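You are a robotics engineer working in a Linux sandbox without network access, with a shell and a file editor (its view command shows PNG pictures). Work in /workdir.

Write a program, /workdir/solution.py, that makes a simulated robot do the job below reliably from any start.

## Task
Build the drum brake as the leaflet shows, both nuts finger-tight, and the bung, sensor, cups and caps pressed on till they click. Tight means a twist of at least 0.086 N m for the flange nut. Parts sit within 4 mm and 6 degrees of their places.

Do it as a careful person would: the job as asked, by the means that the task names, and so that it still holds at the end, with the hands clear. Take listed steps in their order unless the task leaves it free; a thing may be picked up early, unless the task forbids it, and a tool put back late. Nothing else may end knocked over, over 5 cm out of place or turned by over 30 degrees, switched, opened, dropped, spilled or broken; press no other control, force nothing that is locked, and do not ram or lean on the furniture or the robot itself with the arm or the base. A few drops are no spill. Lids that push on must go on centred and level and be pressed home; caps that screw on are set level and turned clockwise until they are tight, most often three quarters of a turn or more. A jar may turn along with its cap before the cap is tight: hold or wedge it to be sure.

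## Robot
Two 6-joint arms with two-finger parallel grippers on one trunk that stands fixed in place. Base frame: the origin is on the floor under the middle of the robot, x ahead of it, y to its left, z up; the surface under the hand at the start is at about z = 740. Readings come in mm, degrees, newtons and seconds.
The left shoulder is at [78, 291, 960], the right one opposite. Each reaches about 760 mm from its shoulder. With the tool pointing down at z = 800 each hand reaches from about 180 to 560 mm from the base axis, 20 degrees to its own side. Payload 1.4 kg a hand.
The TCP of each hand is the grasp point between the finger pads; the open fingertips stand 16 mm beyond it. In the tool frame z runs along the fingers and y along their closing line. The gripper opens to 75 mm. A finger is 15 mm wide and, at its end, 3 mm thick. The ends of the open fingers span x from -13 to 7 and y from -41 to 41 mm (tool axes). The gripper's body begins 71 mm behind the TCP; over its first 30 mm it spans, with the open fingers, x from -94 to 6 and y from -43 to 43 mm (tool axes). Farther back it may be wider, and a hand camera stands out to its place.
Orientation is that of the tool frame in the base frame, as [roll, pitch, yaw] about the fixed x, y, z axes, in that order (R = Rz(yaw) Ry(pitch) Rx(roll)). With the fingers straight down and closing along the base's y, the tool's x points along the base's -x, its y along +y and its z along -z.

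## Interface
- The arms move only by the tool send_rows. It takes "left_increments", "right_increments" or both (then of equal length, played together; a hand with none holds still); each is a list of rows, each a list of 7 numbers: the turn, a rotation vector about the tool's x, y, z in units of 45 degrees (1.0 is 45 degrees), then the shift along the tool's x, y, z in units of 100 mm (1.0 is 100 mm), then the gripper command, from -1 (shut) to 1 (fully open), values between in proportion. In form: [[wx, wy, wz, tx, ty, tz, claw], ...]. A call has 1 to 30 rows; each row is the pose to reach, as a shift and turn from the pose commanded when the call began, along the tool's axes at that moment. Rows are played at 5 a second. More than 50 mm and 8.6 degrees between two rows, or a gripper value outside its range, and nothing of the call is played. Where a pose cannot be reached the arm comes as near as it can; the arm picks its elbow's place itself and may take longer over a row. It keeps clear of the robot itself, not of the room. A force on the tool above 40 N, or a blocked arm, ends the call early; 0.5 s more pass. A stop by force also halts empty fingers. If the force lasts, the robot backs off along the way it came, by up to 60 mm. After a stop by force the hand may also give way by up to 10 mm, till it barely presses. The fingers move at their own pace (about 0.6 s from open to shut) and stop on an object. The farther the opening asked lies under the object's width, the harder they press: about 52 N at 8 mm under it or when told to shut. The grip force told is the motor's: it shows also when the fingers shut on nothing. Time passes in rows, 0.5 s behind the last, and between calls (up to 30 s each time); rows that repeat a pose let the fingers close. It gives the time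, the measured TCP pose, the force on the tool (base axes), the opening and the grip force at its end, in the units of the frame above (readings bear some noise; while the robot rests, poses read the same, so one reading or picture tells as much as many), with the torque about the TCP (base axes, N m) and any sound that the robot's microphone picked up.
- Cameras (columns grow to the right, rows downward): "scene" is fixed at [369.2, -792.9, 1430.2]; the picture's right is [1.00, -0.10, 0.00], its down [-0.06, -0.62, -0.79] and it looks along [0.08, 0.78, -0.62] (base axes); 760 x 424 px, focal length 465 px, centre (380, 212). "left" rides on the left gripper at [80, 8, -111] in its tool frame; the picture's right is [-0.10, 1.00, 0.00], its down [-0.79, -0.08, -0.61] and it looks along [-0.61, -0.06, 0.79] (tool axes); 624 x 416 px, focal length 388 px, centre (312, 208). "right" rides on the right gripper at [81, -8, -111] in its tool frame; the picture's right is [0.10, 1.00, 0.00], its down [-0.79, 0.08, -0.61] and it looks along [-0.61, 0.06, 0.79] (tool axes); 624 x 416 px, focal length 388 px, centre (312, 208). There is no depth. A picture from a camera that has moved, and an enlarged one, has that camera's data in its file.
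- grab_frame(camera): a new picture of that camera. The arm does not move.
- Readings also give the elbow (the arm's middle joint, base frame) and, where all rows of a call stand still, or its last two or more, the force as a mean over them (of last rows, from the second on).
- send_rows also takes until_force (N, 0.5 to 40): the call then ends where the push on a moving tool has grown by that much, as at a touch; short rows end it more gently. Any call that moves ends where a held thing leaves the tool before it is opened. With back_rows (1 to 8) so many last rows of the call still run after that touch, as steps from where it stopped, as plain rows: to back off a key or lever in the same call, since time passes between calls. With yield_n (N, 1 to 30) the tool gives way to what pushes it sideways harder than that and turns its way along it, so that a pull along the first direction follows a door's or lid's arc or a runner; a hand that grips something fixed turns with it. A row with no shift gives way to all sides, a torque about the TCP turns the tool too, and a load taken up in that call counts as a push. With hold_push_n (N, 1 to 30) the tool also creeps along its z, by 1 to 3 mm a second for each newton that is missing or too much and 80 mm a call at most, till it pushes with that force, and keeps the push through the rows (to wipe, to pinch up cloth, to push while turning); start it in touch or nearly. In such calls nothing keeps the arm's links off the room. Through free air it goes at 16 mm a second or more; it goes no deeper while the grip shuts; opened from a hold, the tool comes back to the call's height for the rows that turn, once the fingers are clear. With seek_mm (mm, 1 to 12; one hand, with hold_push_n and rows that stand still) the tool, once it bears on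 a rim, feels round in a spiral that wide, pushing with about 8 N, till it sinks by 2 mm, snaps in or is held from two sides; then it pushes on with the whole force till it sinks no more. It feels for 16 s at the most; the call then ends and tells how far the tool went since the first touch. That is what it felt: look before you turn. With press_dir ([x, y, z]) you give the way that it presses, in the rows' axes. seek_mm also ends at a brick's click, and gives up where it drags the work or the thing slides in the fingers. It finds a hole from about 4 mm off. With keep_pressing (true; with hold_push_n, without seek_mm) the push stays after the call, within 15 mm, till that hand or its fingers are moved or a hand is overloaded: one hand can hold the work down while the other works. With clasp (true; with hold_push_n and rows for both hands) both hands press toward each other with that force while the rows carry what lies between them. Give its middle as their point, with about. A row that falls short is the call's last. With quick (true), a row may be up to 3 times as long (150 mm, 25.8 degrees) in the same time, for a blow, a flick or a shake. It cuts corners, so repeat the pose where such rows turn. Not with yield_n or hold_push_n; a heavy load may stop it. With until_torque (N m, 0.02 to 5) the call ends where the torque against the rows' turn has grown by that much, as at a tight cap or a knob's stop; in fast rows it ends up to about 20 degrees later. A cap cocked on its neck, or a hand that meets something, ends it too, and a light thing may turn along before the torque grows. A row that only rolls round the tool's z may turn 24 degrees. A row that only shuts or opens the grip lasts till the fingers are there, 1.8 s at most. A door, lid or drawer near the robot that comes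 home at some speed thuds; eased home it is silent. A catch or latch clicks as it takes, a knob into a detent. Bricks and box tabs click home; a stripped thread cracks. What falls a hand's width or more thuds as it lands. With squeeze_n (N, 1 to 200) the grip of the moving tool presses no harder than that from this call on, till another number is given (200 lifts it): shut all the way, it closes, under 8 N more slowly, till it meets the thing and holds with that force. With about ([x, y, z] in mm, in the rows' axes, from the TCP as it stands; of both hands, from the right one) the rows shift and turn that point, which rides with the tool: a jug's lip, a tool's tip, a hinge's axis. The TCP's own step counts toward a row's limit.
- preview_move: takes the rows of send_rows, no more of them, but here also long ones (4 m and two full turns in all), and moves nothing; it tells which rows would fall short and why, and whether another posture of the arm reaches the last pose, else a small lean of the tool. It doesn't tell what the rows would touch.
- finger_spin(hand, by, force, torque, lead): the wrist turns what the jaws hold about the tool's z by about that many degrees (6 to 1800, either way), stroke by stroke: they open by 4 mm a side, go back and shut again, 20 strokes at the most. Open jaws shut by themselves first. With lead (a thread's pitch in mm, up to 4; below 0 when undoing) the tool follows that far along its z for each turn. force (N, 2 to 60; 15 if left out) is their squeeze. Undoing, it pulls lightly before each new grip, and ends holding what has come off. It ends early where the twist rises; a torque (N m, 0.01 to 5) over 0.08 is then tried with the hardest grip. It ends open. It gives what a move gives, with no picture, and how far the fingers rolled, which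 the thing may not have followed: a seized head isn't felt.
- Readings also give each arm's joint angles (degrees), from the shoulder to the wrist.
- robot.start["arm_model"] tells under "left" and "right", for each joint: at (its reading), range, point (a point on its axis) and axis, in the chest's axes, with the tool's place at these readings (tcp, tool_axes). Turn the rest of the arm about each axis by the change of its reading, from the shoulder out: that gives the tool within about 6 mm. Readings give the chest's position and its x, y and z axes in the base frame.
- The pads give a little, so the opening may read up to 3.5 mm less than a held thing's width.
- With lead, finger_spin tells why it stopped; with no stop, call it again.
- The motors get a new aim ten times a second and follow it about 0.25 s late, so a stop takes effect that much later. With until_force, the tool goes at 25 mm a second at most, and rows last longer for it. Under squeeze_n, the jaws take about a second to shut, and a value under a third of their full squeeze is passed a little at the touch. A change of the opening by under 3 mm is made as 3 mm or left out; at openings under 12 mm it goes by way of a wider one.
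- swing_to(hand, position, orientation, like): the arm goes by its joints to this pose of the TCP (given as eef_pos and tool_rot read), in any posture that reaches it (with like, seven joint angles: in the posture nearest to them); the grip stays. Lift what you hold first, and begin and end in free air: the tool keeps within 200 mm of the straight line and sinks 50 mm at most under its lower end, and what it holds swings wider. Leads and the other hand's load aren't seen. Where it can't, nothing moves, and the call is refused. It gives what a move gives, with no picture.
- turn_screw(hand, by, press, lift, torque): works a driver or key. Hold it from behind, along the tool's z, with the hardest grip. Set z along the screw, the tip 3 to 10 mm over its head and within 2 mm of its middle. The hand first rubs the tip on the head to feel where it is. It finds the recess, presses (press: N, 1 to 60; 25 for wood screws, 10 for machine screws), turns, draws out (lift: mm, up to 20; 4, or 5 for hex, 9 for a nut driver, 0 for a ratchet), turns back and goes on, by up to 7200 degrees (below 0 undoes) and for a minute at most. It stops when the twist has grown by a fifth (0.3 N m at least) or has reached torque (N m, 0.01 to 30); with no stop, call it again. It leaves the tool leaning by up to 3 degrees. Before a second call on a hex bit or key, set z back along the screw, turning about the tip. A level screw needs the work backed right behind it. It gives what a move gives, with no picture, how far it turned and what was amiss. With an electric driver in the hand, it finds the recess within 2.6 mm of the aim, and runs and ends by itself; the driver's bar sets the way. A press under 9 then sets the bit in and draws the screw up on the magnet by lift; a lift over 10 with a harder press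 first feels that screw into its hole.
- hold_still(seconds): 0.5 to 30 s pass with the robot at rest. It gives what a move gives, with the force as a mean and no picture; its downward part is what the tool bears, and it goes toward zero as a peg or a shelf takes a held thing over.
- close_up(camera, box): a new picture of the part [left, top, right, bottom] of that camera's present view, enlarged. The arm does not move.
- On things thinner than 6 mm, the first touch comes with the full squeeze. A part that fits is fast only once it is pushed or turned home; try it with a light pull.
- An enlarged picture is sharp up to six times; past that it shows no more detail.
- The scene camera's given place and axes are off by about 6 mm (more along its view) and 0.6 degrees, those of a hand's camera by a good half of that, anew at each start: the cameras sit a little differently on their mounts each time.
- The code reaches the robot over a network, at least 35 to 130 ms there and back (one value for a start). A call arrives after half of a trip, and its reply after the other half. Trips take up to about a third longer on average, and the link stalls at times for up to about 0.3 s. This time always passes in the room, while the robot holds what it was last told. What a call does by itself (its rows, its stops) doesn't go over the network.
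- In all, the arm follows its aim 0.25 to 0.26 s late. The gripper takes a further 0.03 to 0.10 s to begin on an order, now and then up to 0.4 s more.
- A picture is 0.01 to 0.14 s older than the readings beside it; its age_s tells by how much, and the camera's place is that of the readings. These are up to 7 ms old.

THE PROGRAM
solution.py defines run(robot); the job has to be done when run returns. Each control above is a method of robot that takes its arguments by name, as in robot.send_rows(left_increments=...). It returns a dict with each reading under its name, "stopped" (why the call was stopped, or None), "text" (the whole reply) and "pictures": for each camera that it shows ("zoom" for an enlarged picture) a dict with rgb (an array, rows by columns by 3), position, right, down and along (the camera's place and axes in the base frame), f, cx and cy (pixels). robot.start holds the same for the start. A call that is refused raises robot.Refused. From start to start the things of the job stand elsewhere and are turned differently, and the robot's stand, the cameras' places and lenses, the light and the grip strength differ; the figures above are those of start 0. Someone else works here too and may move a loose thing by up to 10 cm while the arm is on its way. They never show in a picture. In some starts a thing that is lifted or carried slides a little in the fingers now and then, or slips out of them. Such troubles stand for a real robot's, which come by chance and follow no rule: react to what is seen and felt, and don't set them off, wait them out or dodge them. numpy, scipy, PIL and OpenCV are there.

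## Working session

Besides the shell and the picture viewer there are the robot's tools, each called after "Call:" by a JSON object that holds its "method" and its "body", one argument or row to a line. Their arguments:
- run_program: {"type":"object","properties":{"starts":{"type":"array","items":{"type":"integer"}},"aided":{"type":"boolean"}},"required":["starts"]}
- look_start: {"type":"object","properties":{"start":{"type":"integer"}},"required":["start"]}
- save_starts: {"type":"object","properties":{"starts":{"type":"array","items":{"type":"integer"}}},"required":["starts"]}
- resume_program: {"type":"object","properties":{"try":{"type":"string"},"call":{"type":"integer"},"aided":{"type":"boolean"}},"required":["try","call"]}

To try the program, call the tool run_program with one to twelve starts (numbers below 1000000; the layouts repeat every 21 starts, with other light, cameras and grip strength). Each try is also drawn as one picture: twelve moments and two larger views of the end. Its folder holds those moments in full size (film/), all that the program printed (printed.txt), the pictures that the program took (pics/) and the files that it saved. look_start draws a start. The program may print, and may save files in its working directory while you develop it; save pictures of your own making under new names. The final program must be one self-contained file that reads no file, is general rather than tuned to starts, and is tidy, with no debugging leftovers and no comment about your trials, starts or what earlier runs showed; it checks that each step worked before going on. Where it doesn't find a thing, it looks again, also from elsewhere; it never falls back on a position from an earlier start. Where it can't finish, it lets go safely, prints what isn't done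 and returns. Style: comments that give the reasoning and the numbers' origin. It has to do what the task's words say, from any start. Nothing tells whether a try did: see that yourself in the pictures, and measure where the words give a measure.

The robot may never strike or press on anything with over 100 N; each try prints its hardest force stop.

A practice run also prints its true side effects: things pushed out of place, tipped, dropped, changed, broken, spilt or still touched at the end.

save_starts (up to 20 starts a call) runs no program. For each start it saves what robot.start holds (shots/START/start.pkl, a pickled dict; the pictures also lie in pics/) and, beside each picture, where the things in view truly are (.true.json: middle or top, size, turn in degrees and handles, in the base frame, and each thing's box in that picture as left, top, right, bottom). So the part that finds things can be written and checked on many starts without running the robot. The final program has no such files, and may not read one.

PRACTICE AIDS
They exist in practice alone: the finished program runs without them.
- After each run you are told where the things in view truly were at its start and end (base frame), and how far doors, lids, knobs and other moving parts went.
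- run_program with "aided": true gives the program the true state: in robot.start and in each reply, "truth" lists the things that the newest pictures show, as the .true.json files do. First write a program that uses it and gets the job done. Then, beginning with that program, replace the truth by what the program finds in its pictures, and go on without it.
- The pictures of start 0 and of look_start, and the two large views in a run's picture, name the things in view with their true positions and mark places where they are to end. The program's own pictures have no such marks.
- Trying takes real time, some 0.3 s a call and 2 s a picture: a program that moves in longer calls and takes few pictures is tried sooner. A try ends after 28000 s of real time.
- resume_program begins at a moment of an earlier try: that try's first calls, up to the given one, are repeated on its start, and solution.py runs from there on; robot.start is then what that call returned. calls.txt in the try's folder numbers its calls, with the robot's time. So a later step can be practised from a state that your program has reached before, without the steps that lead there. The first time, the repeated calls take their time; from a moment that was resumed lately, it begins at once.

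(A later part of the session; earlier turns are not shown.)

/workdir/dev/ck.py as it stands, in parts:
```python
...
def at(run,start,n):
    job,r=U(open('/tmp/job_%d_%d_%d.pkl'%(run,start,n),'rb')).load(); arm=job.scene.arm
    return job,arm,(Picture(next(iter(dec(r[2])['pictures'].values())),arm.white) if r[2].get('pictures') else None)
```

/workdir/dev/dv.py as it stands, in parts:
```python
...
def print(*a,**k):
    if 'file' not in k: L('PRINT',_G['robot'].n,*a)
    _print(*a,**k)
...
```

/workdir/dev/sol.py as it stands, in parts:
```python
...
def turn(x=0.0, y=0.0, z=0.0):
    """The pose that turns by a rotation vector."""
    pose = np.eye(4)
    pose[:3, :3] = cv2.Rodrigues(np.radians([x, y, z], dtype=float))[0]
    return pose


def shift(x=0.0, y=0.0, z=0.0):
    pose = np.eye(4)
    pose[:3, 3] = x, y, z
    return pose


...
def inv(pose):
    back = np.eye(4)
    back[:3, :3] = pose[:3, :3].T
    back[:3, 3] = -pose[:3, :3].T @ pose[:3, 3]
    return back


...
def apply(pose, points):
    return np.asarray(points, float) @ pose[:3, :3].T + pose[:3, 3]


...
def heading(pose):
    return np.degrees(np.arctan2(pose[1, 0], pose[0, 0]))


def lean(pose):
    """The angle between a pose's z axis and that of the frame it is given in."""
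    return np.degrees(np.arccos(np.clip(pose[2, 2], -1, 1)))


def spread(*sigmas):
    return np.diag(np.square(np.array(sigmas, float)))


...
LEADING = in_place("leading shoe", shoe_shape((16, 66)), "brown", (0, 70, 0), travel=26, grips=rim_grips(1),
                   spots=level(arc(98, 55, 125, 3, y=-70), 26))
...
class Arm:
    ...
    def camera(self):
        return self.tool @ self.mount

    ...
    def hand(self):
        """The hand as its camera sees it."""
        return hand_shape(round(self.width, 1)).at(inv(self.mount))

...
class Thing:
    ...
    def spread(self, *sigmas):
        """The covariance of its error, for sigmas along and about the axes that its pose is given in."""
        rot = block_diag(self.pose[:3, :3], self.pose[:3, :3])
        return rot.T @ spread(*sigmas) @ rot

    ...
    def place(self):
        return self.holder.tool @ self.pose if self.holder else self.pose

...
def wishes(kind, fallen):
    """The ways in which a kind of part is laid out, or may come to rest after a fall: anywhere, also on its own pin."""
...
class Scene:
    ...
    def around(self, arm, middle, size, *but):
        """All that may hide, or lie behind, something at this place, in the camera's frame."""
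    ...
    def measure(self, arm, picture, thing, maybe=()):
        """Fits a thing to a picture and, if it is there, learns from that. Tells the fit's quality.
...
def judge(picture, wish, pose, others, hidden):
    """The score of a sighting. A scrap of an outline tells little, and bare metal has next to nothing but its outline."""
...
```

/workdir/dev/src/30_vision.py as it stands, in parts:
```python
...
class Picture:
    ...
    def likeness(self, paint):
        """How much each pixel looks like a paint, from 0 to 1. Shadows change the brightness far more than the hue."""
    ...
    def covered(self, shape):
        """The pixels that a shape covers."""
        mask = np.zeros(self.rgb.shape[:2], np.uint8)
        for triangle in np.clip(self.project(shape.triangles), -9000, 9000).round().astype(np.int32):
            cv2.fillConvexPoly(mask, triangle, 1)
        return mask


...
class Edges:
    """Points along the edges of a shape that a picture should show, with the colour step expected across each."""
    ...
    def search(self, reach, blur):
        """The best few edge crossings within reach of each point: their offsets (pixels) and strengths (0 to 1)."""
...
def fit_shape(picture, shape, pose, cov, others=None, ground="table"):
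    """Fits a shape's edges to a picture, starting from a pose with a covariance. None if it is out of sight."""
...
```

```bash
cd /workdir/dev; (time python3 rs.py 49 45 164 166 168 170 172 &  time python3 rs.py 49 39 245 247 249; wait) 2>&1 | grep -v "^$\|user\|sys"; ls /tmp/job_49_*; cat ck.py | cut -c1-220; grep -n "job_" *.py | cut -c1-200 | head -5; grep -n "def picture" -A22 src/40_arm.py | cut -c1-150; grep -n "^class Picture" -A62 src/30_vision.py | cut -c1-150; grep -n "PAINTS\b" -A22 src/30_vision.py | head -34 | cut -c1-170
```

```text
leading shoe: it has slipped out of the fingers
ok
real	1m43.448s
leading shoe: it has slipped out of the fingers
ok
real	1m56.085s
/tmp/job_49_39_245.pkl
/tmp/job_49_39_247.pkl
/tmp/job_49_39_249.pkl
/tmp/job_49_45_164.pkl
/tmp/job_49_45_166.pkl
/tmp/job_49_45_168.pkl
/tmp/job_49_45_170.pkl
/tmp/job_49_45_172.pkl
"""loads a checkpoint with the current sol.py"""
import sys,glob,pickle,sol
from rp import *
sys.modules['solution']=sol
_K={k.name:k for k in STEPS+[TRAY,PLATE,DISH]}
class U(pickle.Unpickler):
    def persistent_load(s,i): return None if i=='R' else getattr(sol,i[1:]) if i[0]=='C' else _K[i[1:]]
def cks(run,start): return sorted(glob.glob('/workdir/runs/%03d_start%d/ck_*.pkl'%(run,start)),key=lambda f:int(f.split('_')[-1][:-4]))
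def load(run,start,step):
    for f in cks(run,start):
        job,s=U(open(f,'rb')).load()
        if s==step: return job
ALL=[(k,s) for k in STEPS for s in k.seats]
def at(run,start,n):
    job,r=U(open('/tmp/job_%d_%d_%d.pkl'%(run,start,n),'rb')).load(); arm=job.scene.arm
    return job,arm,(Picture(next(iter(dec(r[2])['pictures'].values())),arm.white) if r[2].get('pictures') else None)
ck.py:15:    job,r=U(open('/tmp/job_%d_%d_%d.pkl'%(run,start,n),'rb')).load(); arm=job.scene.arm
h3.py:9:        if os.path.exists('/tmp/job_48_%d_%d.pkl'%(s,n)): CASES.append((48,s,n,np.array(eval(m[0]))-(0,3,0),int(m[1])))
rs.py:1:"""rs.py RUN START N: replays from the last checkpoint before call N up to it; pickles the job to /tmp/job_RUN_START_N.pkl"""
rs.py:17:                with open('/tmp/job_%d_%d_%d.pkl'%(run,start,s.i+base),'wb') as o: m._P(o).dump((m._G['job'],R[s.i]))
341:    def picture(self, box=None):
342-        reply = (self.robot.grab_frame(camera=self.side) if box is None
343-                 else self.robot.close_up(camera=self.side, box=[float(edge) for edge in box]))
344-        return Picture(next(iter(reply["pictures"].values())), self.white)
345-
346:    def picture_of(self, points):
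347-        """A picture that is enlarged round these points, but not beyond the detail that the shapes are true to."""
348-        pixels, size = self.lens.project(apply(inv(self.camera), points)), self.lens.size
349-        low, high = np.clip(pixels.min(0) - 20, 0, size), np.clip(pixels.max(0) + 20, 0, size)
350-        half = size / 2 * max(((high - low) / size).max(), 0.4)
351-        middle = np.clip((low + high) / 2, half, size - half)
352-        return self.picture([*middle - half, *middle + half] if half[0] < 0.4 * size[0] else None)
353-
354-    def hand(self):
355-        """The hand as its camera sees it."""
356-        return hand_shape(round(self.width, 1)).at(inv(self.mount))
357-
358-    def calibrate(self, picture):
359-        """Finds the camera's true place from the open fingers, and its colour cast from the table."""
360-        colours = picture.rgb[picture.covered(self.hand()) == 0]
361-        bright = colours.sum(1, dtype=int)
362-        self.white = picture.white = np.median(colours[bright > 0.8 * np.percentile(bright, 90)], 0)
363-        self.lens = picture
364-        cov = carry(self.mount) @ spread(3, 3, 3, 0.35, 0.35, 0.35) @ carry(self.mount).T
365-        fit = fit_shape(picture, hand_shape(round(self.width, 1)), inv(self.mount), cov)
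366-        if fit and fit.quality > 0.5:
367-            self.mount = inv(fit.pose)
5:class Picture:
6-    """One picture, for things given in its camera's frame. White is the table's colour as this camera shows it."""
7-
8-    def __init__(self, data, white):
9-        self.rgb, self.white = np.asarray(data["rgb"]), white
10-        self.focal, self.centre = data["f"], np.array([data["cx"], data["cy"]]) - 0.5
11-        self.size = np.array(self.rgb.shape[1::-1])
12-        self.layers = {}
13-
14-    def project(self, points):
15-        return points[..., :2] / np.maximum(points[..., 2:], 1.0) * self.focal + self.centre
16-
17-    def rays(self, pixels):
18-        return np.insert((np.asarray(pixels, float) - self.centre) / self.focal, 2, 1.0, -1)
19-
20-    def holds(self, pixels, margin=0):
21-        return ((pixels > margin) & (pixels < self.size - 1 - margin)).all(-1)
22-
23-    def layer(self, key, make):
24-        if key not in self.layers:
25-            self.layers[key] = make()
26-        return self.layers[key]
27-
28-    def smooth(self, blur):
29-        return self.layer(("smooth", blur), lambda: cv2.GaussianBlur(self.rgb.astype(np.float32), (0, 0), blur))
30-
31-    def slopes(self, blur):
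32-        """The colours' relative change across the blur's width, to the right and downwards."""
33-        return self.layer(("slopes", blur), lambda: [
34-            cv2.Sobel(np.log(self.smooth(blur) + 25), -1, *way, scale=blur / 4) for way in ((1, 0), (0, 1))])
35-
36-    def likeness(self, paint):
37-        """How much each pixel looks like a paint, from 0 to 1. Shadows change the brightness far more than the hue."""
38-        def make():
39-            wanted = np.log(np.add(COLOURS[paint], 8) / np.add(COLOURS["table"], 8))
40-            miss = self.layer("log", lambda: np.log((self.smooth(0.7) + 8) / (self.white + 8))) - wanted
41-            bright = miss.mean(2)
42-            hue = norm(miss - bright[..., None]) / TOLERANCES.get(paint, 0.025 + 0.27 * norm(wanted - wanted.mean()))
43-            return np.exp(-0.5 * (hue ** 2 + (bright / (2 if paint == "metal" else 0.45)) ** 2)).astype(np.float32)
44-        return self.layer(paint, make)
45-
46-    def covered(self, shape):
47-        """The pixels that a shape covers."""
48-        mask = np.zeros(self.rgb.shape[:2], np.uint8)
49-        for triangle in np.clip(self.project(shape.triangles), -9000, 9000).round().astype(np.int32):
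50-            cv2.fillConvexPoly(mask, triangle, 1)
51-        return mask
52-
53-
54-def sample(layer, pixels):
55-    """A layer's values at rows of pixels."""
56-    return cv2.remap(layer, pixels.astype(np.float32), None, cv2.INTER_LINEAR, borderMode=cv2.BORDER_REPLICATE)
57-
58-
59-def first_hit(picture, solid, pixels, ground):
60-    """Depth and paint of the nearest face behind each pixel; the ground's paint where there is none."""
61-    tri = solid.triangles
62-    keep = ((np.cross(tri[:, 1] - tri[:, 0], tri[:, 2] - tri[:, 0]) * tri[:, 0]).sum(1) < -1e-6) & (tri[..., 2].min(1) > 5)
63-    tri, paints = tri[keep], solid.paints[keep]
64-    corner = picture.project(tri)
65-    low, high = corner.min(1), corner.max(1)
66-    # Pair each triangle with the pixels in its range of columns, then weed the pairs out.
67-    order = np.argsort(pixels[:, 0])
81:    depth, paint = np.full(len(pixels), 1e6), np.full(len(pixels), PAINTS.index(ground))
82-    depth[point[order]], paint[point[order]] = found[order], paints[face[order]]
83-    return depth, paint
84-
85-
86-class Edges:
87-    """Points along the edges of a shape that a picture should show, with the colour step expected across each."""
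88-
89-    def __init__(self, picture, shape, pose, others=None, most=500, ground="table"):
90-        seen = shape.at(pose)
91-        facing = (seen.normals * seen.lines[:, :1]).sum(-1)
92-        ends = picture.project(seen.lines)
93-        length = norm(ends[:, 1] - ends[:, 0])
94-        length *= (facing[:, 0] * facing[:, 1] <= 0) & (seen.lines[..., 2].min(1) > 20) & picture.holds(ends, -100).any(1)
95-        total = np.cumsum(length)
96-        self.gap = max(2.0, total[-1] / most)
97-        marks = np.arange(self.gap / 2, total[-1], self.gap)
98-        line = np.searchsorted(total, marks)
99-        along = seen.lines[line, 1] - seen.lines[line, 0]
100-        points = seen.lines[line, 1] - ((total[line] - marks) / length[line])[:, None] * along
101-        pixels = picture.project(points)
102-        normals = unit(ends[line, 1] - ends[line, 0])[:, ::-1] * (1, -1)
103-        depth, paint = (a.reshape(3, -1) for a in first_hit(
--
107:        if shape.paints[0] != PAINTS.index("finger"):
108:            keep &= (paint[:2] != PAINTS.index("finger")).all(0)
109-        self.picture, self.pixels, self.normals = picture, pixels[keep], normals[keep]
110-        self.points, self.tangents = apply(inv(pose), points[keep]), unit(along[keep]) @ pose[:3, :3]
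111-        self.paints = paint[:2, keep].T
112-        # The colours that tell are its own and the ground's.
113-        own = np.isin(self.paints, shape.paints) & (np.abs(depth[:2] - points[:, 2]) < 4).T[keep]
114:        self.telling = own | (self.paints == PAINTS.index(ground))
115-        colours = np.log(PALETTE[self.paints] + 20)
116-        step = colours[:, 1] - colours[:, 0]
```

```bash
cd /workdir/dev; grep -n "def agreement" -A32 src/30_vision.py | cut -c1-160; sed -n 116,126p src/30_vision.py | cut -c1-160; grep -n "^COLOURS" -A10 src/*.py | cut -c1-190; cat > h8.py <<'E'
from ck import *
import time
np.set_printoptions(suppress=True,precision=1,linewidth=200)
old=shift(346.7,138.8,740.2)@turn(z=-90)
for n in (164,166,168,170):
    job,arm,pic=at(49,45,n); sc=job.scene; sc.measure(arm,pic,sc.plate)
    hidden=cv2.dilate(pic.covered(arm.hand()),np.ones((5,5),np.uint8))
    others=sc.around(arm,apply(old,LEADING.middle),LEADING.size)
    for sig in ((8,8,1,1,1,10),(15,15,2,2,2,20)):
        f=fit_shape(pic,LEADING.shape,inv(arm.camera)@old,spread(*sig),others)
        p=arm.camera@f.pose
        print(n,'near old',p[:3,3],'%.0f %.0f'%(heading(p),lean(p)),'q%.2f'%f.quality,'judge %.2f'%judge(pic,wishes(LEADING,False)[0],f.pose,others,hidden))
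    t=time.time(); s=sc.search(arm,pic,[LEADING],False)
    print('  laid',[(x.place[:3,3],round(heading(x.place)),round(x.score,2)) for x in sorted(s,key=lambda x:-x.score)[:3]],'%.1fs'%(time.time()-t))
    img=pic.rgb.copy()
    for x,y in np.round(Edges(pic,LEADING.shape,f.pose,others,350).pixels).astype(int): img[y,x]=(255,0,255)
    lk=[np.dstack([(255*pic.likeness(c)*(1-pic.likeness('table'))).astype(np.uint8)]*3) for c in ('brown','web')]
    cv2.imwrite('/tmp/v%d.png'%n,cv2.resize(np.hstack([img[...,::-1],*lk]),(1248,277),interpolation=cv2.INTER_AREA))
cv2.imwrite('/tmp/a.png',np.vstack([cv2.imread('/tmp/v%d.png'%n) for n in (164,166,168,170)]))
E
python3 h8.py
```

```text
159:    def agreement(self, picture, poses, blur, count, hidden=None):
160-        """For each of many poses, how well so many of the points meet the edges and colours that they should."""
161-        chosen = np.linspace(0, len(self), min(count, len(self)), endpoint=False).astype(int)
162-        turned = poses[:, :3, :3].transpose(0, 2, 1).astype(np.float32)
163-        points = self.points[chosen].astype(np.float32) @ turned + poses[:, None, :3, 3].astype(np.float32)
164-        pixels = picture.project(points)
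165-        ways = unit(picture.project(points + self.tangents[chosen].astype(np.float32) @ turned) - pixels)
166-        right, down = (sample(layer, pixels) for layer in picture.slopes(blur))
167-        across, along = right * ways[..., 1:] - down * ways[..., :1], right * ways[..., :1] + down * ways[..., 1:]
168-        steps = self.steps[chosen]
169-        score = np.where(steps.any(1), (across * steps).sum(-1), norm(across)) - 0.7 * norm(along)
170-        score = np.maximum(score / (np.abs(score) + 0.12), -0.2)
171-        for side, sign in enumerate((-2.0, 2.0)):
172-            paints, telling = self.paints[chosen, side], self.telling[chosen, side]
173-            for paint in set(paints[telling]):
174-                some = telling & (paints == paint)
175-                beside = pixels[:, some] + ways[:, some, ::-1] * (sign, -sign)
176-                score[:, some] += 0.5 * (sample(picture.likeness(PAINTS[paint]), beside) - 0.5)
177-        seen = picture.holds(pixels, 2)
178-        if hidden is not None:
179-            seen &= sample(hidden, pixels) == 0
180-        return (score * seen).sum(1) / np.maximum(seen.sum(1), 0.8 * len(chosen))
181-
182-
183-@dataclass
184-class Fit:
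185-    pose: np.ndarray
186-    information: np.ndarray   # about a twist of the pose, from this picture alone
187-    quality: float            # the share of the edges that were found
188-    edges: Edges
189-
190-    def beats(self, other):
191-        """Whether it proves that the thing isn't where the other fit has it. A scrap of an outline fits in many places:
        step = colours[:, 1] - colours[:, 0]
        self.steps = unit(step) * ((norm(step) > 0.6) & (self.paints != PAINTS.index("metal")).all(1))[:, None]

    def __len__(self):
        return len(self.points)

    def search(self, reach, blur):
        """The best few edge crossings within reach of each point: their offsets (pixels) and strengths (0 to 1)."""
        strides = np.arange(-int(reach / blur) - 2, int(reach / blur) + 3) * blur
        grid = self.pixels[:, None] + strides[:, None] * self.normals[:, None]
        along = self.normals[:, None, ::-1] * (1.5 * blur, -1.5 * blur)
src/10_geo.py:104:COLOURS = dict(table=(190, 185, 160), dark=(50, 50, 49), post=(24, 24, 22), light=(128, 122, 98), grey=(111, 110, 107),
src/10_geo.py-105-               web=(130, 132, 128), brown=(75, 64, 47), black=(34, 33, 30), finger=(45, 44, 38), purple=(84, 61, 96),
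src/10_geo.py-106-               yellow=(182, 154, 40), teal=(60, 122, 117), green=(46, 77, 45), red=(124, 47, 39), blue=(45, 69, 113),
src/10_geo.py-107-               tray=(59, 91, 130), orange=(192, 120, 51), brass=(150, 125, 50), metal=(150, 148, 135))
src/10_geo.py-108-TOLERANCES = dict(table=0.045, metal=0.11)   # of the hue, where it doesn't go with the colour's strength
src/10_geo.py-109-PAINTS = list(COLOURS)
src/10_geo.py-110-PALETTE = np.array(list(COLOURS.values()), float)
src/10_geo.py-111-
src/10_geo.py-112-
src/10_geo.py-113-class Shape:
src/10_geo.py-114-    """Triangles, which hide things, and line pieces, which may show as edges.
164 near old [348.7 132.6 741.2] -94 1 q0.65 judge 0.63
164 near old [348.3 136.8 742.7] -90 0 q0.64 judge 0.60
  laid [(array([492.6, 196.7, 740. ]), 22, np.float64(0.28)), (array([320.8,  80.1, 740. ]), -143, np.float64(0.13))] 1.7s
166 near old [348.9 141.5 740.8] -87 1 q0.61 judge 0.59
166 near old [348.8 141.6 741.4] -87 2 q0.61 judge 0.58
  laid [(array([322.8, 328.4, 740. ]), 50, np.float64(0.12))] 1.6s
168 near old [348.6 140.3 740.8] -87 1 q0.68 judge 0.60
168 near old [348.4 140.4 741.8] -87 1 q0.68 judge 0.62
  laid [(array([537.4, 199.8, 740. ]), -13, np.float64(0.45)), (array([325.5,  83.8, 740. ]), -138, np.float64(0.24)), (array([495.8, 194. , 740. ]), 13, np.float64(0.14))] 1.8s
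170 near old [348.8 141.2 740.6] -86 0 q0.69 judge 0.63
170 near old [347.8 127.5 743.2] -97 0 q0.68 judge 0.61
  laid [(array([341.2, 104.6, 740. ]), -117, np.float64(0.34)), (array([326.3,  84.2, 740. ]), -138, np.float64(0.16))] 1.7s
```

View /tmp/a.png

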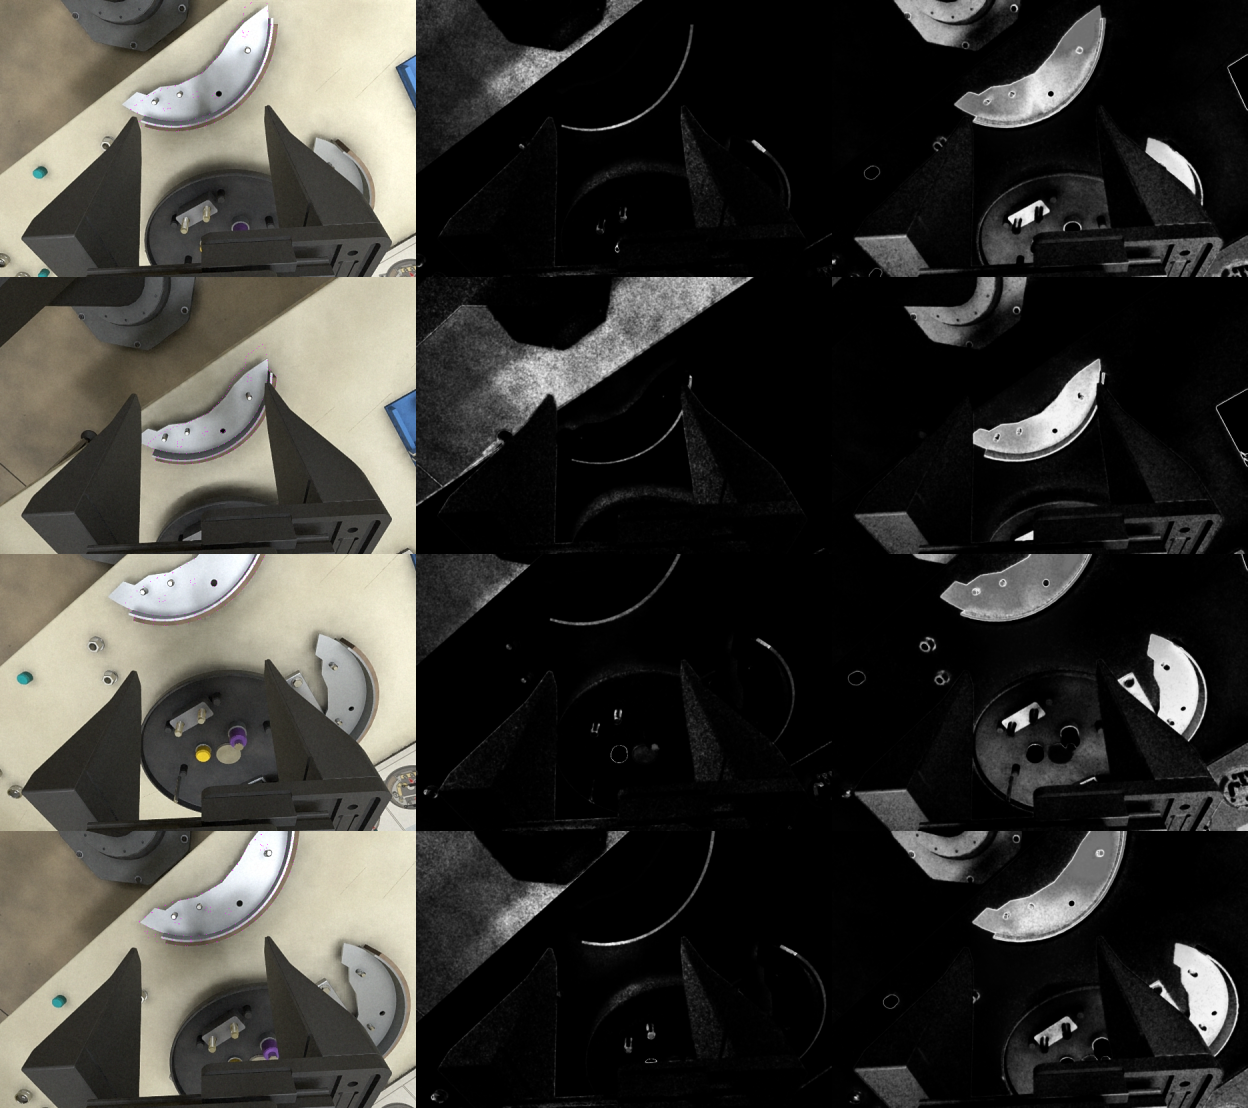

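```bash
cd /workdir/dev; cat src/60_plan.py | cut -c1-170; sed -n 96,107p src/20_parts.py; sed -n 170,194p src/20_parts.py | cut -c1-170
```

```text
# ---------------------------------------------------------------- choosing a grasp

# The fingertips touch things 2 mm sooner than their pictures suggest.
FEELER = FINGER_RINGS + (FINGER_RINGS[..., 2:] > 0) * 2.0 * UP
FINGER_SIDE = np.r_[FEELER[:, 0], FEELER[::-1, 3]] * (1, 0, 1)
# The gripper's body and the camera on its bracket, as the scene camera shows them, with a little to spare.
HAND_BOXES = [np.array([(x, y, z) for x in xs for y in (-half, half) for z in zs], float)
              for xs, half, zs in (((-98, 12), 69, (-94, -53)), ((-48, 102), 24, (-144, -106)), ((-85, 0), 45, (-240, -90)))]
CAMERA = np.array([80.0, 0, -111])        # as the task gives it
SIGHT = unit(16 * UP - CAMERA)            # from the camera to the fingertips
DETOUR = 1.5                              # the cost of putting a thing down on its way
TOW = 40.0                                # how far a thing is drawn at a time


@lru_cache(maxsize=None)
def hand_pieces(shut, opened):
    """Convex hulls round the half of the hand at y > 0, while it opens from one width to another."""
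    fingers = [np.concatenate([FEELER[some].reshape(-1, 3) + (0, width / 2, 0) for width in (shut, opened)])
               for some in (slice(3, 6), slice(2, 4), slice(0, 3))]
    return [(points, np.unique(ConvexHull(points).equations.round(6), axis=0)) for points in fingers + HAND_BOXES]


def clearance(tool, points, shut, opened):
    """The gap between the hand and the table or the points. Heights are known best, so 2 mm less of it will do there."""
    points = apply(inv(tool), points - 2 * UP)
    points[:, 1] = np.abs(points[:, 1])
    gap = 6.0
    for corners, planes in hand_pieces(shut, opened):
        near = points[((points > corners.min(0) - gap) & (points < corners.max(0) + gap)).all(1)]
        lowest = apply(tool, np.r_[corners, corners * (1, -1, 1)])[:, 2].min()
        gap = min(gap, lowest - TABLE + 2, (near @ planes[:, :3].T + planes[:, 3]).max(1).min(initial=gap))
    return gap


@dataclass
class Grasp:
    grip: Grip
    tool: np.ndarray   # in the part's frame
    cost: float

    @property
    def opening(self):
        return min(max(self.grip.width + 8, 14), 75)   # under 12 mm, the fingers would go by way of a wider opening


@lru_cache(maxsize=None)
def grasps_of(kind, tipped, towed):
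    """Each grip from both sides, with the tool tilted about the closing line: so the arm reaches much farther. A part
    that is tipped over may also be taken from its side or its underside."""
    grasps = []
    for grip in kind.tows if towed else tipped and kind.rights or kind.grips:
        ways = [(swing, 0) for swing in grip.swings]
        if tipped and not kind.rights:
            ways = [(swing, 0) for swing in range(-180, 180, 15)] if len(ways) > 1 else [(0, tip) for tip in (0, 90, 180, 270)]
        for tilt in (*range(-44, 61, 4), 50, 54):   # at about 54, the camera meets the table
            tilted = turn(y=180 - tilt)
            a = apply(tilted, FINGER_SIDE)
            b, height = np.roll(a, -1, 0), a[:, 2].min() + grip.sink
            cut = (a[:, 2] > height) != (b[:, 2] > height)
            ends = a[cut, 0] + (height - a[cut, 2]) / (b - a)[cut, 2] * (b - a)[cut, 0]
            middle = np.clip(ends.mean(), a[a[:, 2].argmin(), 0] - 5, a[a[:, 2].argmin(), 0] + 5)
            # A tilted finger may also stop short of the part's middle, to stay clear of what is behind it. For a tow it
            # reaches past the middle: if the part then slips away, it is towards the robot.
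            shorts = (-3,) if towed else (0, 4) if tilt > 30 else (0,)
            for side, (swing, tip), short in product((0, 180) if kind.symmetry == 1 else (0,), ways, shorts):
                point = grip.point + (kind.middle[2] - grip.point[2]) * (1 - np.cos(np.radians(tip))) * UP
                tool = shift(*point) @ turn(z=grip.yaw + side) @ turn(swing, tip) @ shift(-middle - short, 0, -height) @ tilted
                grasps.append(Grasp(grip, tool, grip.cost + (tilt / 35) ** 2 + min(abs(swing) / 20, 1.5) ** 2 + short / 2))
    return grasps


@dataclass
class Plan:
    cost: float
    arm: Arm
    grasp: Grasp
    start: np.ndarray
    goal: np.ndarray
    first: np.ndarray   # the turns of the part's frame that the grasp goes with, where it lies and where it is to go
    last: np.ndarray
    way_in: np.ndarray  # level steps that take the hand, and then the part, round the plate's rim
    way_out: np.ndarray
    openings: tuple = ()   # of the fingers, at both ends
    blind: bool = False    # the camera won't see the part till it is lifted
    towed: bool = False


class Site:
    """One end of a part's way, with what is near it. A fine one needs a steep view and an arm that follows well."""

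    def __init__(self, scene, thing, place, fine):
        self.place, self.kind, self.fine, self.failures = place, thing.kind, fine, scene.failures
        self.turns = np.array([turn(y=tip) @ turned for tip in (self.kind.leans if fine else (0,)) for turned in self.kind.turns()])
        middle = apply(place, thing.kind.middle)
        points = np.concatenate([apply(other.place, other.kind.shape.cloud) for other in scene.things if other is not thing])
        self.points = points[norm(points[:, :2] - middle[:2]) < 150 + thing.kind.size]
        self.own = apply(place, thing.kind.shape.cloud)
        self.ways_in = self.ways_out = [np.zeros(3)]
        if self.own[:, 2].min() < RAILS - 3:
            self.ways_in = np.outer((0, 8, 16, 28, 45), unit((middle - scene.plate.pose[:3, 3]) * (1, 1, 0)))
            self.ways_out = [way for way in self.ways_in if norm((self.own + way - scene.plate.pose[:3, 3])[:, :2]).min() > 116]

    def tools(self, grasp):
        """The turns of the part's frame under which a grasp comes from above, each with the tool's pose. A round part
        that lies on its side is taken with the closing line about level."""
        tools = self.place @ self.turns @ grasp.tool
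        steepest = 0.77 if self.kind.symmetry or abs(self.place[2, 2]) > 0.9 else 0.14
        good = (tools[:, 2, 2] < -0.45) & (np.abs(tools[:, 2, 1]) < steepest)
        return list(zip(self.turns[good], tools[good]))

    def options(self, arm, grasp):
        """The turns under which the arm can take this grasp here, the easiest first: (strain, turn)."""
        found = []
        for turned, tool in self.tools(grasp):
            flat = max(np.degrees(np.arccos(-tool[2, :3] @ SIGHT)) - 45, 0) / 10
            failed = sum(norm(to_twist(inv(failure) @ tool) / (80, 80, 80, 20, 20, 20)) < 1 for failure in self.failures)
            strain = arm.strain(tool) + flat ** 2 if self.fine else arm.strain(tool, 9) / 2
            found.append((strain + 2 * failed, turned))
        return sorted((one for one in found if one[0] < np.inf), key=lambda one: one[0])

    def hides(self, tool):
        """Whether something stands between a small part and the camera of a hand that is coming for it."""
        middle = self.own.mean(0)
        way = unit(apply(shift(z=25) @ tool, CAMERA) - middle)
        along = (self.points - middle) @ way
        return self.kind.size < 20 and (norm(self.points - middle - np.outer(along, way))[along > 0] < 2).any()

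    def best(self, options, grasp, bound):
        """The cheapest of these options that leaves room for the hand: (cost, turn, way in, way out)."""
        def price(gap):
            return max(4.5 - gap, 0) ** 2 / 4 if gap > 1.5 else np.inf

        def easiest(tool, ways, shut, opened, past_it):
            best, there = (np.inf, None), clearance(tool, self.points, shut, opened)
            for way in ways:
                if norm(way) / 40 + price(there) >= best[0]:
                    break
                steps = [shift(*way * share + lift * UP) @ tool for share, lift in ((0.5, 0), (1, 1), (1, 10), (1, 22), (1, 36))]
                gap = min(there, *(clearance(step, self.points, shut, opened) for step in steps))
                if past_it and way.any():
                    gap = min(gap, *(clearance(step, self.own, opened, opened + 0.1) for step in steps))
                best = min(best, (norm(way) / 40 + price(gap), way), key=lambda one: one[0])
            return best

        best, width, opening = (bound, None, None, None), grasp.grip.width, grasp.opening
        for strain, turned in options:
            tool = self.place @ turned @ grasp.tool
            if strain < best[0] and not self.fine:
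                strain += 4 * self.hides(tool)
            if (strain < best[0] and strain + 2 * price(clearance(tool, self.points, width + 2, opening)) < best[0]
                    and clearance(tool, self.own, opening, opening + 0.1) > 1.5):
                cost_in, way_in = easiest(tool, self.ways_in, width + 2, opening, True)
                cost_out, way_out = (easiest(tool, self.ways_out, width, width + 2, False) if len(self.ways_in) > 1
                                     else (cost_in, way_in))
                if strain + cost_in + cost_out < best[0]:
                    best = strain + cost_in + cost_out, turned, way_in, way_out
        return best

    def opening(self, grasp, turned, way):
        """The widest opening that there is room for: the soft arm strays by up to 6 mm on its way down and up."""
        tool, openings = self.place @ turned @ grasp.tool, [min(grasp.opening + more, 75) for more in (12, 8, 4, 0)]
        steps = [tool] + [shift(*way + lift * UP) @ tool for lift in (1, 10, 22, 36)]
        gaps = [min(clearance(step, self.points, grasp.grip.width + 2, opening) for step in steps) for opening in openings]
        return next(opening for opening, gap in zip(openings, gaps) if gap > min(gaps[-1], 5) - 0.3)


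def plan_move(scene, thing, first, last, fine, bound=np.inf, towed=False):
    """The best plan to take a thing from one place to another with one grasp; None if there is none under the bound."""
    sites, tries = [Site(scene, thing, first, False), Site(scene, thing, last, fine)], []
    for grasp in grasps_of(thing.kind, lean(first) > 20, towed):
        for arm in scene.arms if grasp.cost < bound and all(site.tools(grasp) for site in sites) else ():
            puts = sites[1].options(arm, grasp)
            picks = puts and grasp.cost + puts[0][0] < bound and sites[0].options(arm, grasp)
            if picks:
                tries.append((grasp.cost + picks[0][0] + puts[0][0], arm, grasp, picks, puts))
    best = None
    for least, arm, grasp, picks, puts in sorted(tries, key=lambda one: one[0]):
        if least >= bound:
            break
        put = sites[1].best(puts, grasp, bound - grasp.cost - picks[0][0])
        pick = put if put[1] is None else sites[0].best(picks, grasp, bound - grasp.cost - put[0])
        if pick[1] is not None:
            bound = grasp.cost + pick[0] + put[0]
            best = Plan(bound, arm, grasp, first, last, pick[1], put[1], pick[2], pick[3])
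    if best:
        best.openings = sites[0].opening(best.grasp, best.first, best.way_in), sites[1].opening(best.grasp, best.last, 0)
        best.blind = sites[0].hides(first @ best.first @ best.grasp.tool)
    return best


def free_places(scene, thing, tip=0):
    """Poses for a thing on the table in front of the plate, where both arms get at it: the roomiest for each heading."""
    kind = thing.kind
    others = KDTree(np.concatenate([apply(other.place, other.kind.shape.cloud[::5])[:, :2]
                                    for other in scene.things if other is not thing]))
    for yaw in range(0, 360, 45) if tip else (0, 45, -45, 90, -90) if kind.size > 20 else (0,):
        places = []
        for x, y in product(range(320, 441, 20), range(-160, 221, 20)):
            place = shift(x, y) @ turn(z=yaw) @ shift(*-apply(turn(y=tip), kind.middle)[:2]) @ kind.rest(TABLE, y=tip)
            own = apply(place, kind.shape.corners)[:, :2]
            room = others.query(np.r_[own, [(x, y)]])[0].min()
            if room > 15 and own[:, 0].min() > NEAR_EDGE + 30:
                places.append((min(room, 45) - abs(y) / 10 - abs(x - 370) / 10, place))
        if places:
            yield max(places, key=lambda one: one[0])[1]


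def plan_step(scene, thing, seat):
    """The plan for a thing's next move: to its seat, or to a place from which it gets there much better."""
    # How far the cylinder has rolled after a fall hardly shows, but the table sets it straight.
    rolled = thing.kind is CYLINDER and (scene.on_plate(thing.middle) or lean(thing.pose) > 20)
    best = None if rolled else plan_move(scene, thing, thing.pose, seat, True)
    bound = best.cost if best else np.inf
    # The cover is too flat, and the strut too uneven, to be taken well from the bare table.
    for place in free_places(scene, thing) if bound > DETOUR + 1 and not (best and thing.kind in (COVER, STRUT)) else ():
        second = plan_move(scene, thing, place, seat, True, bound - DETOUR)
        first = second and plan_move(scene, thing, thing.pose, place, False, 4 * (bound - DETOUR - second.cost))
        if first:
            best, bound = first, DETOUR + second.cost + first.cost / 4
            best.cost = bound
    return best


def plan_retreat(scene, thing, plan):
    """The plan to put a held thing down again as it now lies in the fingers: if possible where it came from, but never
    on the plate."""
    grasp, back = replace(plan.grasp, tool=inv(thing.pose)), shift(*plan.way_out) @ plan.start
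    plan = replace(plan, goal=back, last=plan.first, openings=(grasp.opening,) * 2)
    for place in [back] * (not scene.on_plate(apply(back, thing.kind.middle))) + list(free_places(scene, thing)):
        site = Site(scene, thing, place, False)
        for _, turned in site.options(plan.arm, grasp):
            if clearance(place @ turned @ grasp.tool, site.points, grasp.grip.width, grasp.opening) > 0:
                return replace(plan, goal=place, last=turned)
    return plan


def plan_way_out(scene, thing):
    """A move for a thing that can't be brought nearer to its seat as it is: a turn part of the way to upright, a tow into
    reach or away from the plate's rim, or else a move of a neighbour out of the way. Tells the plan and what it moves."""
    def cheapest(thing, first, places, towed=False):
        return min(filter(None, (plan_move(scene, thing, first, place, False, towed=towed) for place in places)),
                   key=lambda plan: plan.cost, default=None)

    def with_next(plan):
        second = cheapest(thing, plan.goal, free_places(scene, thing))
        return plan.cost + (second.cost if second else 50)

    # From the smaller of these angles it falls upright by itself; on its side it may at least get to a better place.
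    for tip in [tip for tip, least in ((20, 50), (45, 75), (90, 60), (135, 165)) if lean(thing.pose) > least]:
        plans = list(filter(None, (cheapest(thing, thing.pose, [place]) for place in free_places(scene, thing, tip))))
        if plans:
            return min(plans, key=with_next if tip == 90 else lambda plan: plan.cost), thing
    inward = min(((axis - thing.middle) * (1, 1, 0) for axis in AXES.values()), key=norm)
    outward = (thing.middle - scene.plate.pose[:3, 3]) * (1, 1, 0)
    for way, needed in ((inward, norm(inward) > 620), (outward, 113 < norm(outward) < 150)):
        plan = needed and cheapest(thing, thing.pose, [shift(*TOW * unit(way)) @ thing.pose], True)
        if plan:
            return replace(plan, way_out=TOW * unit(way), towed=True), thing
    for other in sorted(scene.things, key=lambda other: norm(other.middle - thing.middle) - other.kind.size):
        near = norm(other.middle - thing.middle) < other.kind.size + thing.kind.size + 60
        if near and other is not thing and other.kind.seats and not other.seat:
            plan = cheapest(other, other.pose, [place for place in free_places(scene, other)
                                                if norm(apply(place, other.kind.middle) - other.middle) > 40])
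            if plan:
                return plan, other
    return None, thing
@dataclass
class Grip:
    """A way to hold a part, in the part's frame."""
    point: tuple            # midway between the pads
    yaw: float              # 0 closes along y
    width: float
    sink: float             # how far the fingertips reach below the point
    swings: tuple = (0,)    # turns out of the level that the closing line may take, on a round bar
    cost: float = 0.0       # how much less welcome it is than the best grip


@dataclass(eq=False)
    return [Grip((0, span / 2, 1.1), yaw, 13, 1.3) for yaw in range(0, 360, 15)]


ALL_ROUND = range(-180, 180, 10)
ROLLS = (30, 60, 90, 120, 150, 180)   # half of them will do for a part whose two faces are alike
DISH = Kind("plate's round outline", dish_shape(), "dark", 0)
PLATE = Kind("backing plate", plate_shape(), "dark")
TRAY = Kind("tray", tray_shape(), "tray", 2)
SENSOR = Kind("sensor", lathe([(0, 0), (7, 0), (7, 10), (9.5, 10), (9.5, 25), (8.5, 26), (5, 26), (5, 33.5), (4.4, 34.1), (0, 34.1)],
                              "black black purple purple purple purple metal metal metal", creases=(1, 3, 4, 5, 7, 8)),
              "purple", 0, [(-27, 29, 2)], 10, [Grip((0, 0, 21), 0, 19, 6)], clicks=True, rolls=ROLLS)
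BUNG = Kind("bung", lathe([(0, 0), (6, 0), (6, 5.2), (9, 5.2), (9, 13.4), (7.5, 15.9), (0, 15.9)], "yellow", creases=(3, 4, 5)),
            "yellow", 0, [(-24, -22, 2)], 4.2, [Grip((0, 0, 11), 0, 18, 4)], clicks=True, rolls=ROLLS)
BLOCK = Kind("anchor block", slab(oblong(20, 48, 3), 0, 18, "grey", [(0, 15, 4.3), (0, -15, 4.3)], "dark"), "grey", 2,
             [(-78, 0, 0)], 37, [Grip((0, 0, 12), 90, 20, 7), Grip((0, 0, 12), 0, 48, 7, cost=0.5)], rolls=ROLLS[:3])
# The arms reach its socket only with the fingers swung round the barrel, and the farther they swing, the sooner one of
# them meets the foot. So it goes in leaning a little, which allows for a deeper grip. With one edge of the foot on the
# socket's rim, it stands only 2 mm too high.
CYLINDER = Kind("wheel cylinder", cylinder_shape(), "grey", 2, [(72, 0, 0)], 4.9,
                [Grip(BARREL, 90, 26, sink, (-swing, swing), cost)
                 for swing, sink, cost in ((2, 9, 0), (10, 5.6, 0.5), (15, 4.4, 4), (20, 3.3, 8))],
                [Grip((0, y, 20), 90, 23, 4, ALL_ROUND) for y in (-35, 35)],   # on a boot
                [Grip((0, y, 20), 90, 26, sink, ALL_ROUND, cost)               # beside the foot
                 for y in (-23, 23) for sink, cost in ((6, 0), (3.5, 4))],
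                leans=(0, -5, 5), rolls=(88, 135), highest=0.9)
```

```bash
cd /workdir/dev; for s in 33 40 44; do echo "######## $s"; grep "=====\|DROP\|PRINT\|TRUTH [a-z]* [a-z]* \[\|CONFIRM.*True\|WAY OUT\|^plan" ../runs/049_start$s/log.txt | sed 's/  */ /g' | awk '/===== [0-9]+ /{buf="";n=0} {if(n++<21) buf=buf"\n"substr($0,1,100)} /===== False/{print buf}' | awk '/===== [0-9]+ /{p=($2!=3)} p' | head -46; done; sed -n 199,222p src/20_parts.py | cut -c1-170
```

```text
######## 33
===== 8 flange nut
plan flange nut [407.9 53.0 740.0] 9 0 right cost 2.7 lean 44 w13 in 0 out 0 (array([ 34.9, -28.7, -
 TRUTH after release [685.0, 84.0, 753.0] 92.0 88
plan flange nut [365.7 9.7 740.1] 1 0 left cost 0.7 lean 12 w13 in 0 out 0 (array([ 11.6, -3.3, -15.
DROP flange nut 9 12
PRINT 688 flange nut: it has slipped out of the fingers
CONFIRM flange nut True [436.6 18.3 774.2] -165 178
 TRUTH anchor block [457.0, 40.0, 777.0] -90.0 0
 TRUTH flange nut [436.0, 22.0, 774.0] 166.0 180
plan flange nut [436.5 18.5 780.1] -165 178 NONE None 
WAY OUT flange nut ('right cost 12.2 to', array([355.8, 4.2, 748.2]), 'lean 90 sink 3.5')
PRINT 713 flange nut: the fingers didn't get hold of it
CONFIRM flange nut True [658.0 3.1 766.2] 45 34
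plan flange nut [654.7 2.9 761.3] 45 34 NONE None 
WAY OUT flange nut None
PRINT 771 flange nut: there is no way to take it
CONFIRM flange nut True [636.1 -2.4 783.6] 53 49
plan flange nut [631.7 -1.8 779.8] 53 49 NONE None 
WAY OUT flange nut None
PRINT 787 flange nut: there is no way to take it
 TRUTH flange nut [436.0, 26.0, 776.0] -157.0 101
######## 40
===== 8 flange nut
plan flange nut [364.1 7.5 740.0] 0 0 left cost 0.7 lean 12 w13 in 0 out 0 (array([ 11.6, -3.3, -15.
DROP flange nut 7 12
PRINT 474 flange nut: it has slipped out of the fingers
 TRUTH flange nut [365.0, 4.0, 748.0] -128.0 101
CONFIRM flange nut True [638.3 43.8 775.0] -131 135
 TRUTH wheel cylinder [607.0, 40.0, 785.0] 90.0 0
plan flange nut [642.5 43.9 779.2] -131 135 NONE None 
WAY OUT flange nut None
PRINT 518 flange nut: there is no way to take it
 TRUTH wheel cylinder [607.0, 40.0, 785.0] 90.0 0
CONFIRM flange nut True [605.6 55.5 798.2] -8 45
 TRUTH wheel cylinder [607.0, 40.0, 785.0] 90.0 0
plan flange nut [601.4 55.6 794.0] -8 45 NONE None 
WAY OUT flange nut None
PRINT 534 flange nut: there is no way to take it
CONFIRM flange nut True [613.6 83.0 780.2] -138 70
plan flange nut [612.9 88.5 778.2] -138 70 NONE None 
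WAY OUT flange nut None
PRINT 542 flange nut: there is no way to take it
 TRUTH wheel cylinder [607.0, 40.0, 785.0] 90.0 0
######## 44
===== 12 spring cup
plan spring cup [358.5 1.7 749.3] 121 143 NONE None 
WAY OUT spring cup ('right cost 4.7 to', array([363.2, -3.2, 750.6]), 'lean 90 sink 3.7')
 TRUTH after release [607.0, 40.0, 785.0] -90.0 0
CONFIRM spring cup True [581.6 -67.6 758.2] -87 84
plan spring cup [579.9 -63.4 757.7] -87 84 NONE None 
WAY OUT spring cup None
PRINT 825 spring cup: there is no way to take it
CONFIRM spring cup True [432.0 -25.0 779.7] 23 61
plan spring cup [428.5 -26.9 777.5] 23 61 NONE None 
WAY OUT spring cup ('left cost 4.3 to', array([358.9, -1.1, 743.6]), 'lean 20 sink 3.7')
PRINT 845 spring cup: it isn't where it was seen
CONFIRM spring cup True [569.5 143.4 746.0] 79 80
plan spring cup [568.7 139.0 745.2] 79 80 NONE None 
WAY OUT spring cup None
PRINT 999 spring cup: there is no way to take it
CONFIRM spring cup True [634.1 23.8 778.6] 1 40
 TRUTH wheel cylinder [607.0, 40.0, 785.0] -90.0 0
plan spring cup [631.2 24.2 775.1] 1 40 NONE None 
WAY OUT spring cup None
PRINT 1047 spring cup: there is no way to take it

===== 13 pawl
plan pawl [668.9 406.7 753.0] 108 0 left cost 3.1 lean 36 w6 in 0 out 0 (array([35.6, 5.4, 7.5]), ar
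 TRUTH after release [607.0, 40.0, 785.0] -90.0 0
plan pawl [337.3 5.6 740.1] -0 0 left cost 1.2 lean 20 w6 in 0 out 0 (array([19.2, 5.7, 16.5]), arra
DROP pawl 11 17
PRINT 1483 pawl: it has slipped out of the fingers
CONFIRM pawl True [721.2 452.6 750.2] 99 33
 TRUTH handbrake lever [705.0, 429.0, 760.0] 19.0 0
plan pawl [709.8 447.2 749.3] 99 33 NONE None 
WAY OUT handbrake lever ('left cost 4.4 to', array([343.9, 24.4, 740.0]), 'lean 0 sink 5.0')
plan pawl [709.9 446.5 749.7] 99 33 NONE None 
WAY OUT handbrake lever ('left cost 3.7 to', array([365.9, 100.4, 740.0]), 'lean 0 sink 5.0')
 TRUTH after release [607.0, 40.0, 785.0] -90.0 0
plan pawl [710.0 446.0 749.7] 99 33 NONE None 
WAY OUT strut ('left cost 1.0 to', array([380.0, 180.0, 745.5]), 'lean 0 sink 5.0')
 TRUTH after release [607.0, 40.0, 785.0] -90.0 0
plan pawl [709.6 445.2 750.1] 99 33 NONE None 
WAY OUT pawl None
PRINT 1537 pawl: there is no way to take it
===== False []
COVER = Kind("cover plate", slab(oblong(22, 68, 6), 0, 3, "brass", [(0, 15, 4.5), (0, -15, 4.5)]), "brass", 2,
             [(-78, 0, 18)], 19, [Grip((0, 0, 1.5), 90, 22, 4), Grip((0, 0, 1.5), 0, 68, 4, cost=1),
                                  Grip((0, 0, 1.5), 90, 22, 1.5, cost=4)], in_tray=True, drop=3.5)
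NUT = Kind("flange nut", nut_shape(), "metal", 6, [(-78, 15, 21), (-78, -15, 21)], 16, [Grip((0, 0, 8.5), 0, 13, 3.5)],
           screws=True, drop=6.5, rolls=ROLLS, highest=9)   # it stands 6.5 mm high on its stud's thread
# A coil, drawn as a tube. It has 4 mm of play on its pin at y = 79, and settles about 1 mm outwards when it is let go.
GREEN = Kind("hold-down spring", lathe([(8.3, 0.8), (8.3, 13.2), (6.6, 13.2), (6.6, 0.8)], "green") + shade(6.6), "green", 0,
             [(0, 78, 18), (0, -78, 18)], 23, [Grip((0, 0, 8), 0, 16.6, 4)], drop=2, rolls=ROLLS[:3], error=0.6)
CUP = Kind("spring cup", lathe([(2.8, 0), (10.6, 0), (10.6, 2.7), (10.6, 9.1), (9.4, 9.1), (9.4, 4), (3.8, 4), (2.8, 3.2), (2.8, 0)],
                               "metal", count=32, creases=range(2, 9)),
           "metal", 0, [(0, 79, 32), (0, -79, 32)], 9, [Grip((0, 0, 5.5), 0, 21.2, 3.7)], clicks=True, rolls=ROLLS)
PAWL = in_place("pawl", pawl_shape(), "orange", (28, 57, 18), travel=12.5, grips=pin_grips(0, 0), in_tray=True,
                pegs=((LEADING, 48, 60), (LEADING, 16, 66)))
LEVER = in_place("handbrake lever", lever_shape(), "brass", (8, -56, 18), travel=12.5, grips=pin_grips(20, -1), in_tray=True,
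                 pegs=((TRAILING, 48, -60), (TRAILING, -32, -54)))
STRUT = Kind("strut", strut_shape(), "brass", 1, [(28, 0, 21)], 12,
             [Grip((0, y, 4), 90, 8, 5, (-24, -12, 0, 12, 24), abs(y) / 15) for y in (-10, 0)],
             spots=((0, 26, 6),), in_tray=True, pegs=((PAWL, 28, 57), (LEVER, 28, -57)), rolls=ROLLS[:3])
RED = Kind("red spring", spring_shape(120, 62, "red"), "red", 2, [(48, 0, 21)], 9.5, coil_grips(64), eye_grips(120),
           pegs=((LEADING, 48, 60), (TRAILING, 48, -60)), rolls=ROLLS)
BLUE = Kind("blue spring", spring_shape(88, 44, "blue"), "blue", 2, [(-57, 0, 18)], 11.5, coil_grips(46), eye_grips(88),
            pegs=((LEADING, -57, 44), (TRAILING, -57, -44)), rolls=ROLLS)
CAP = Kind("pivot cap", lathe([(0, 7), (3.1, 7), (3.1, 0), (7, 0), (7, 9), (6, 10), (0, 10)], "black black teal teal teal teal",
                              creases=(2, 3, 4, 5)),
```

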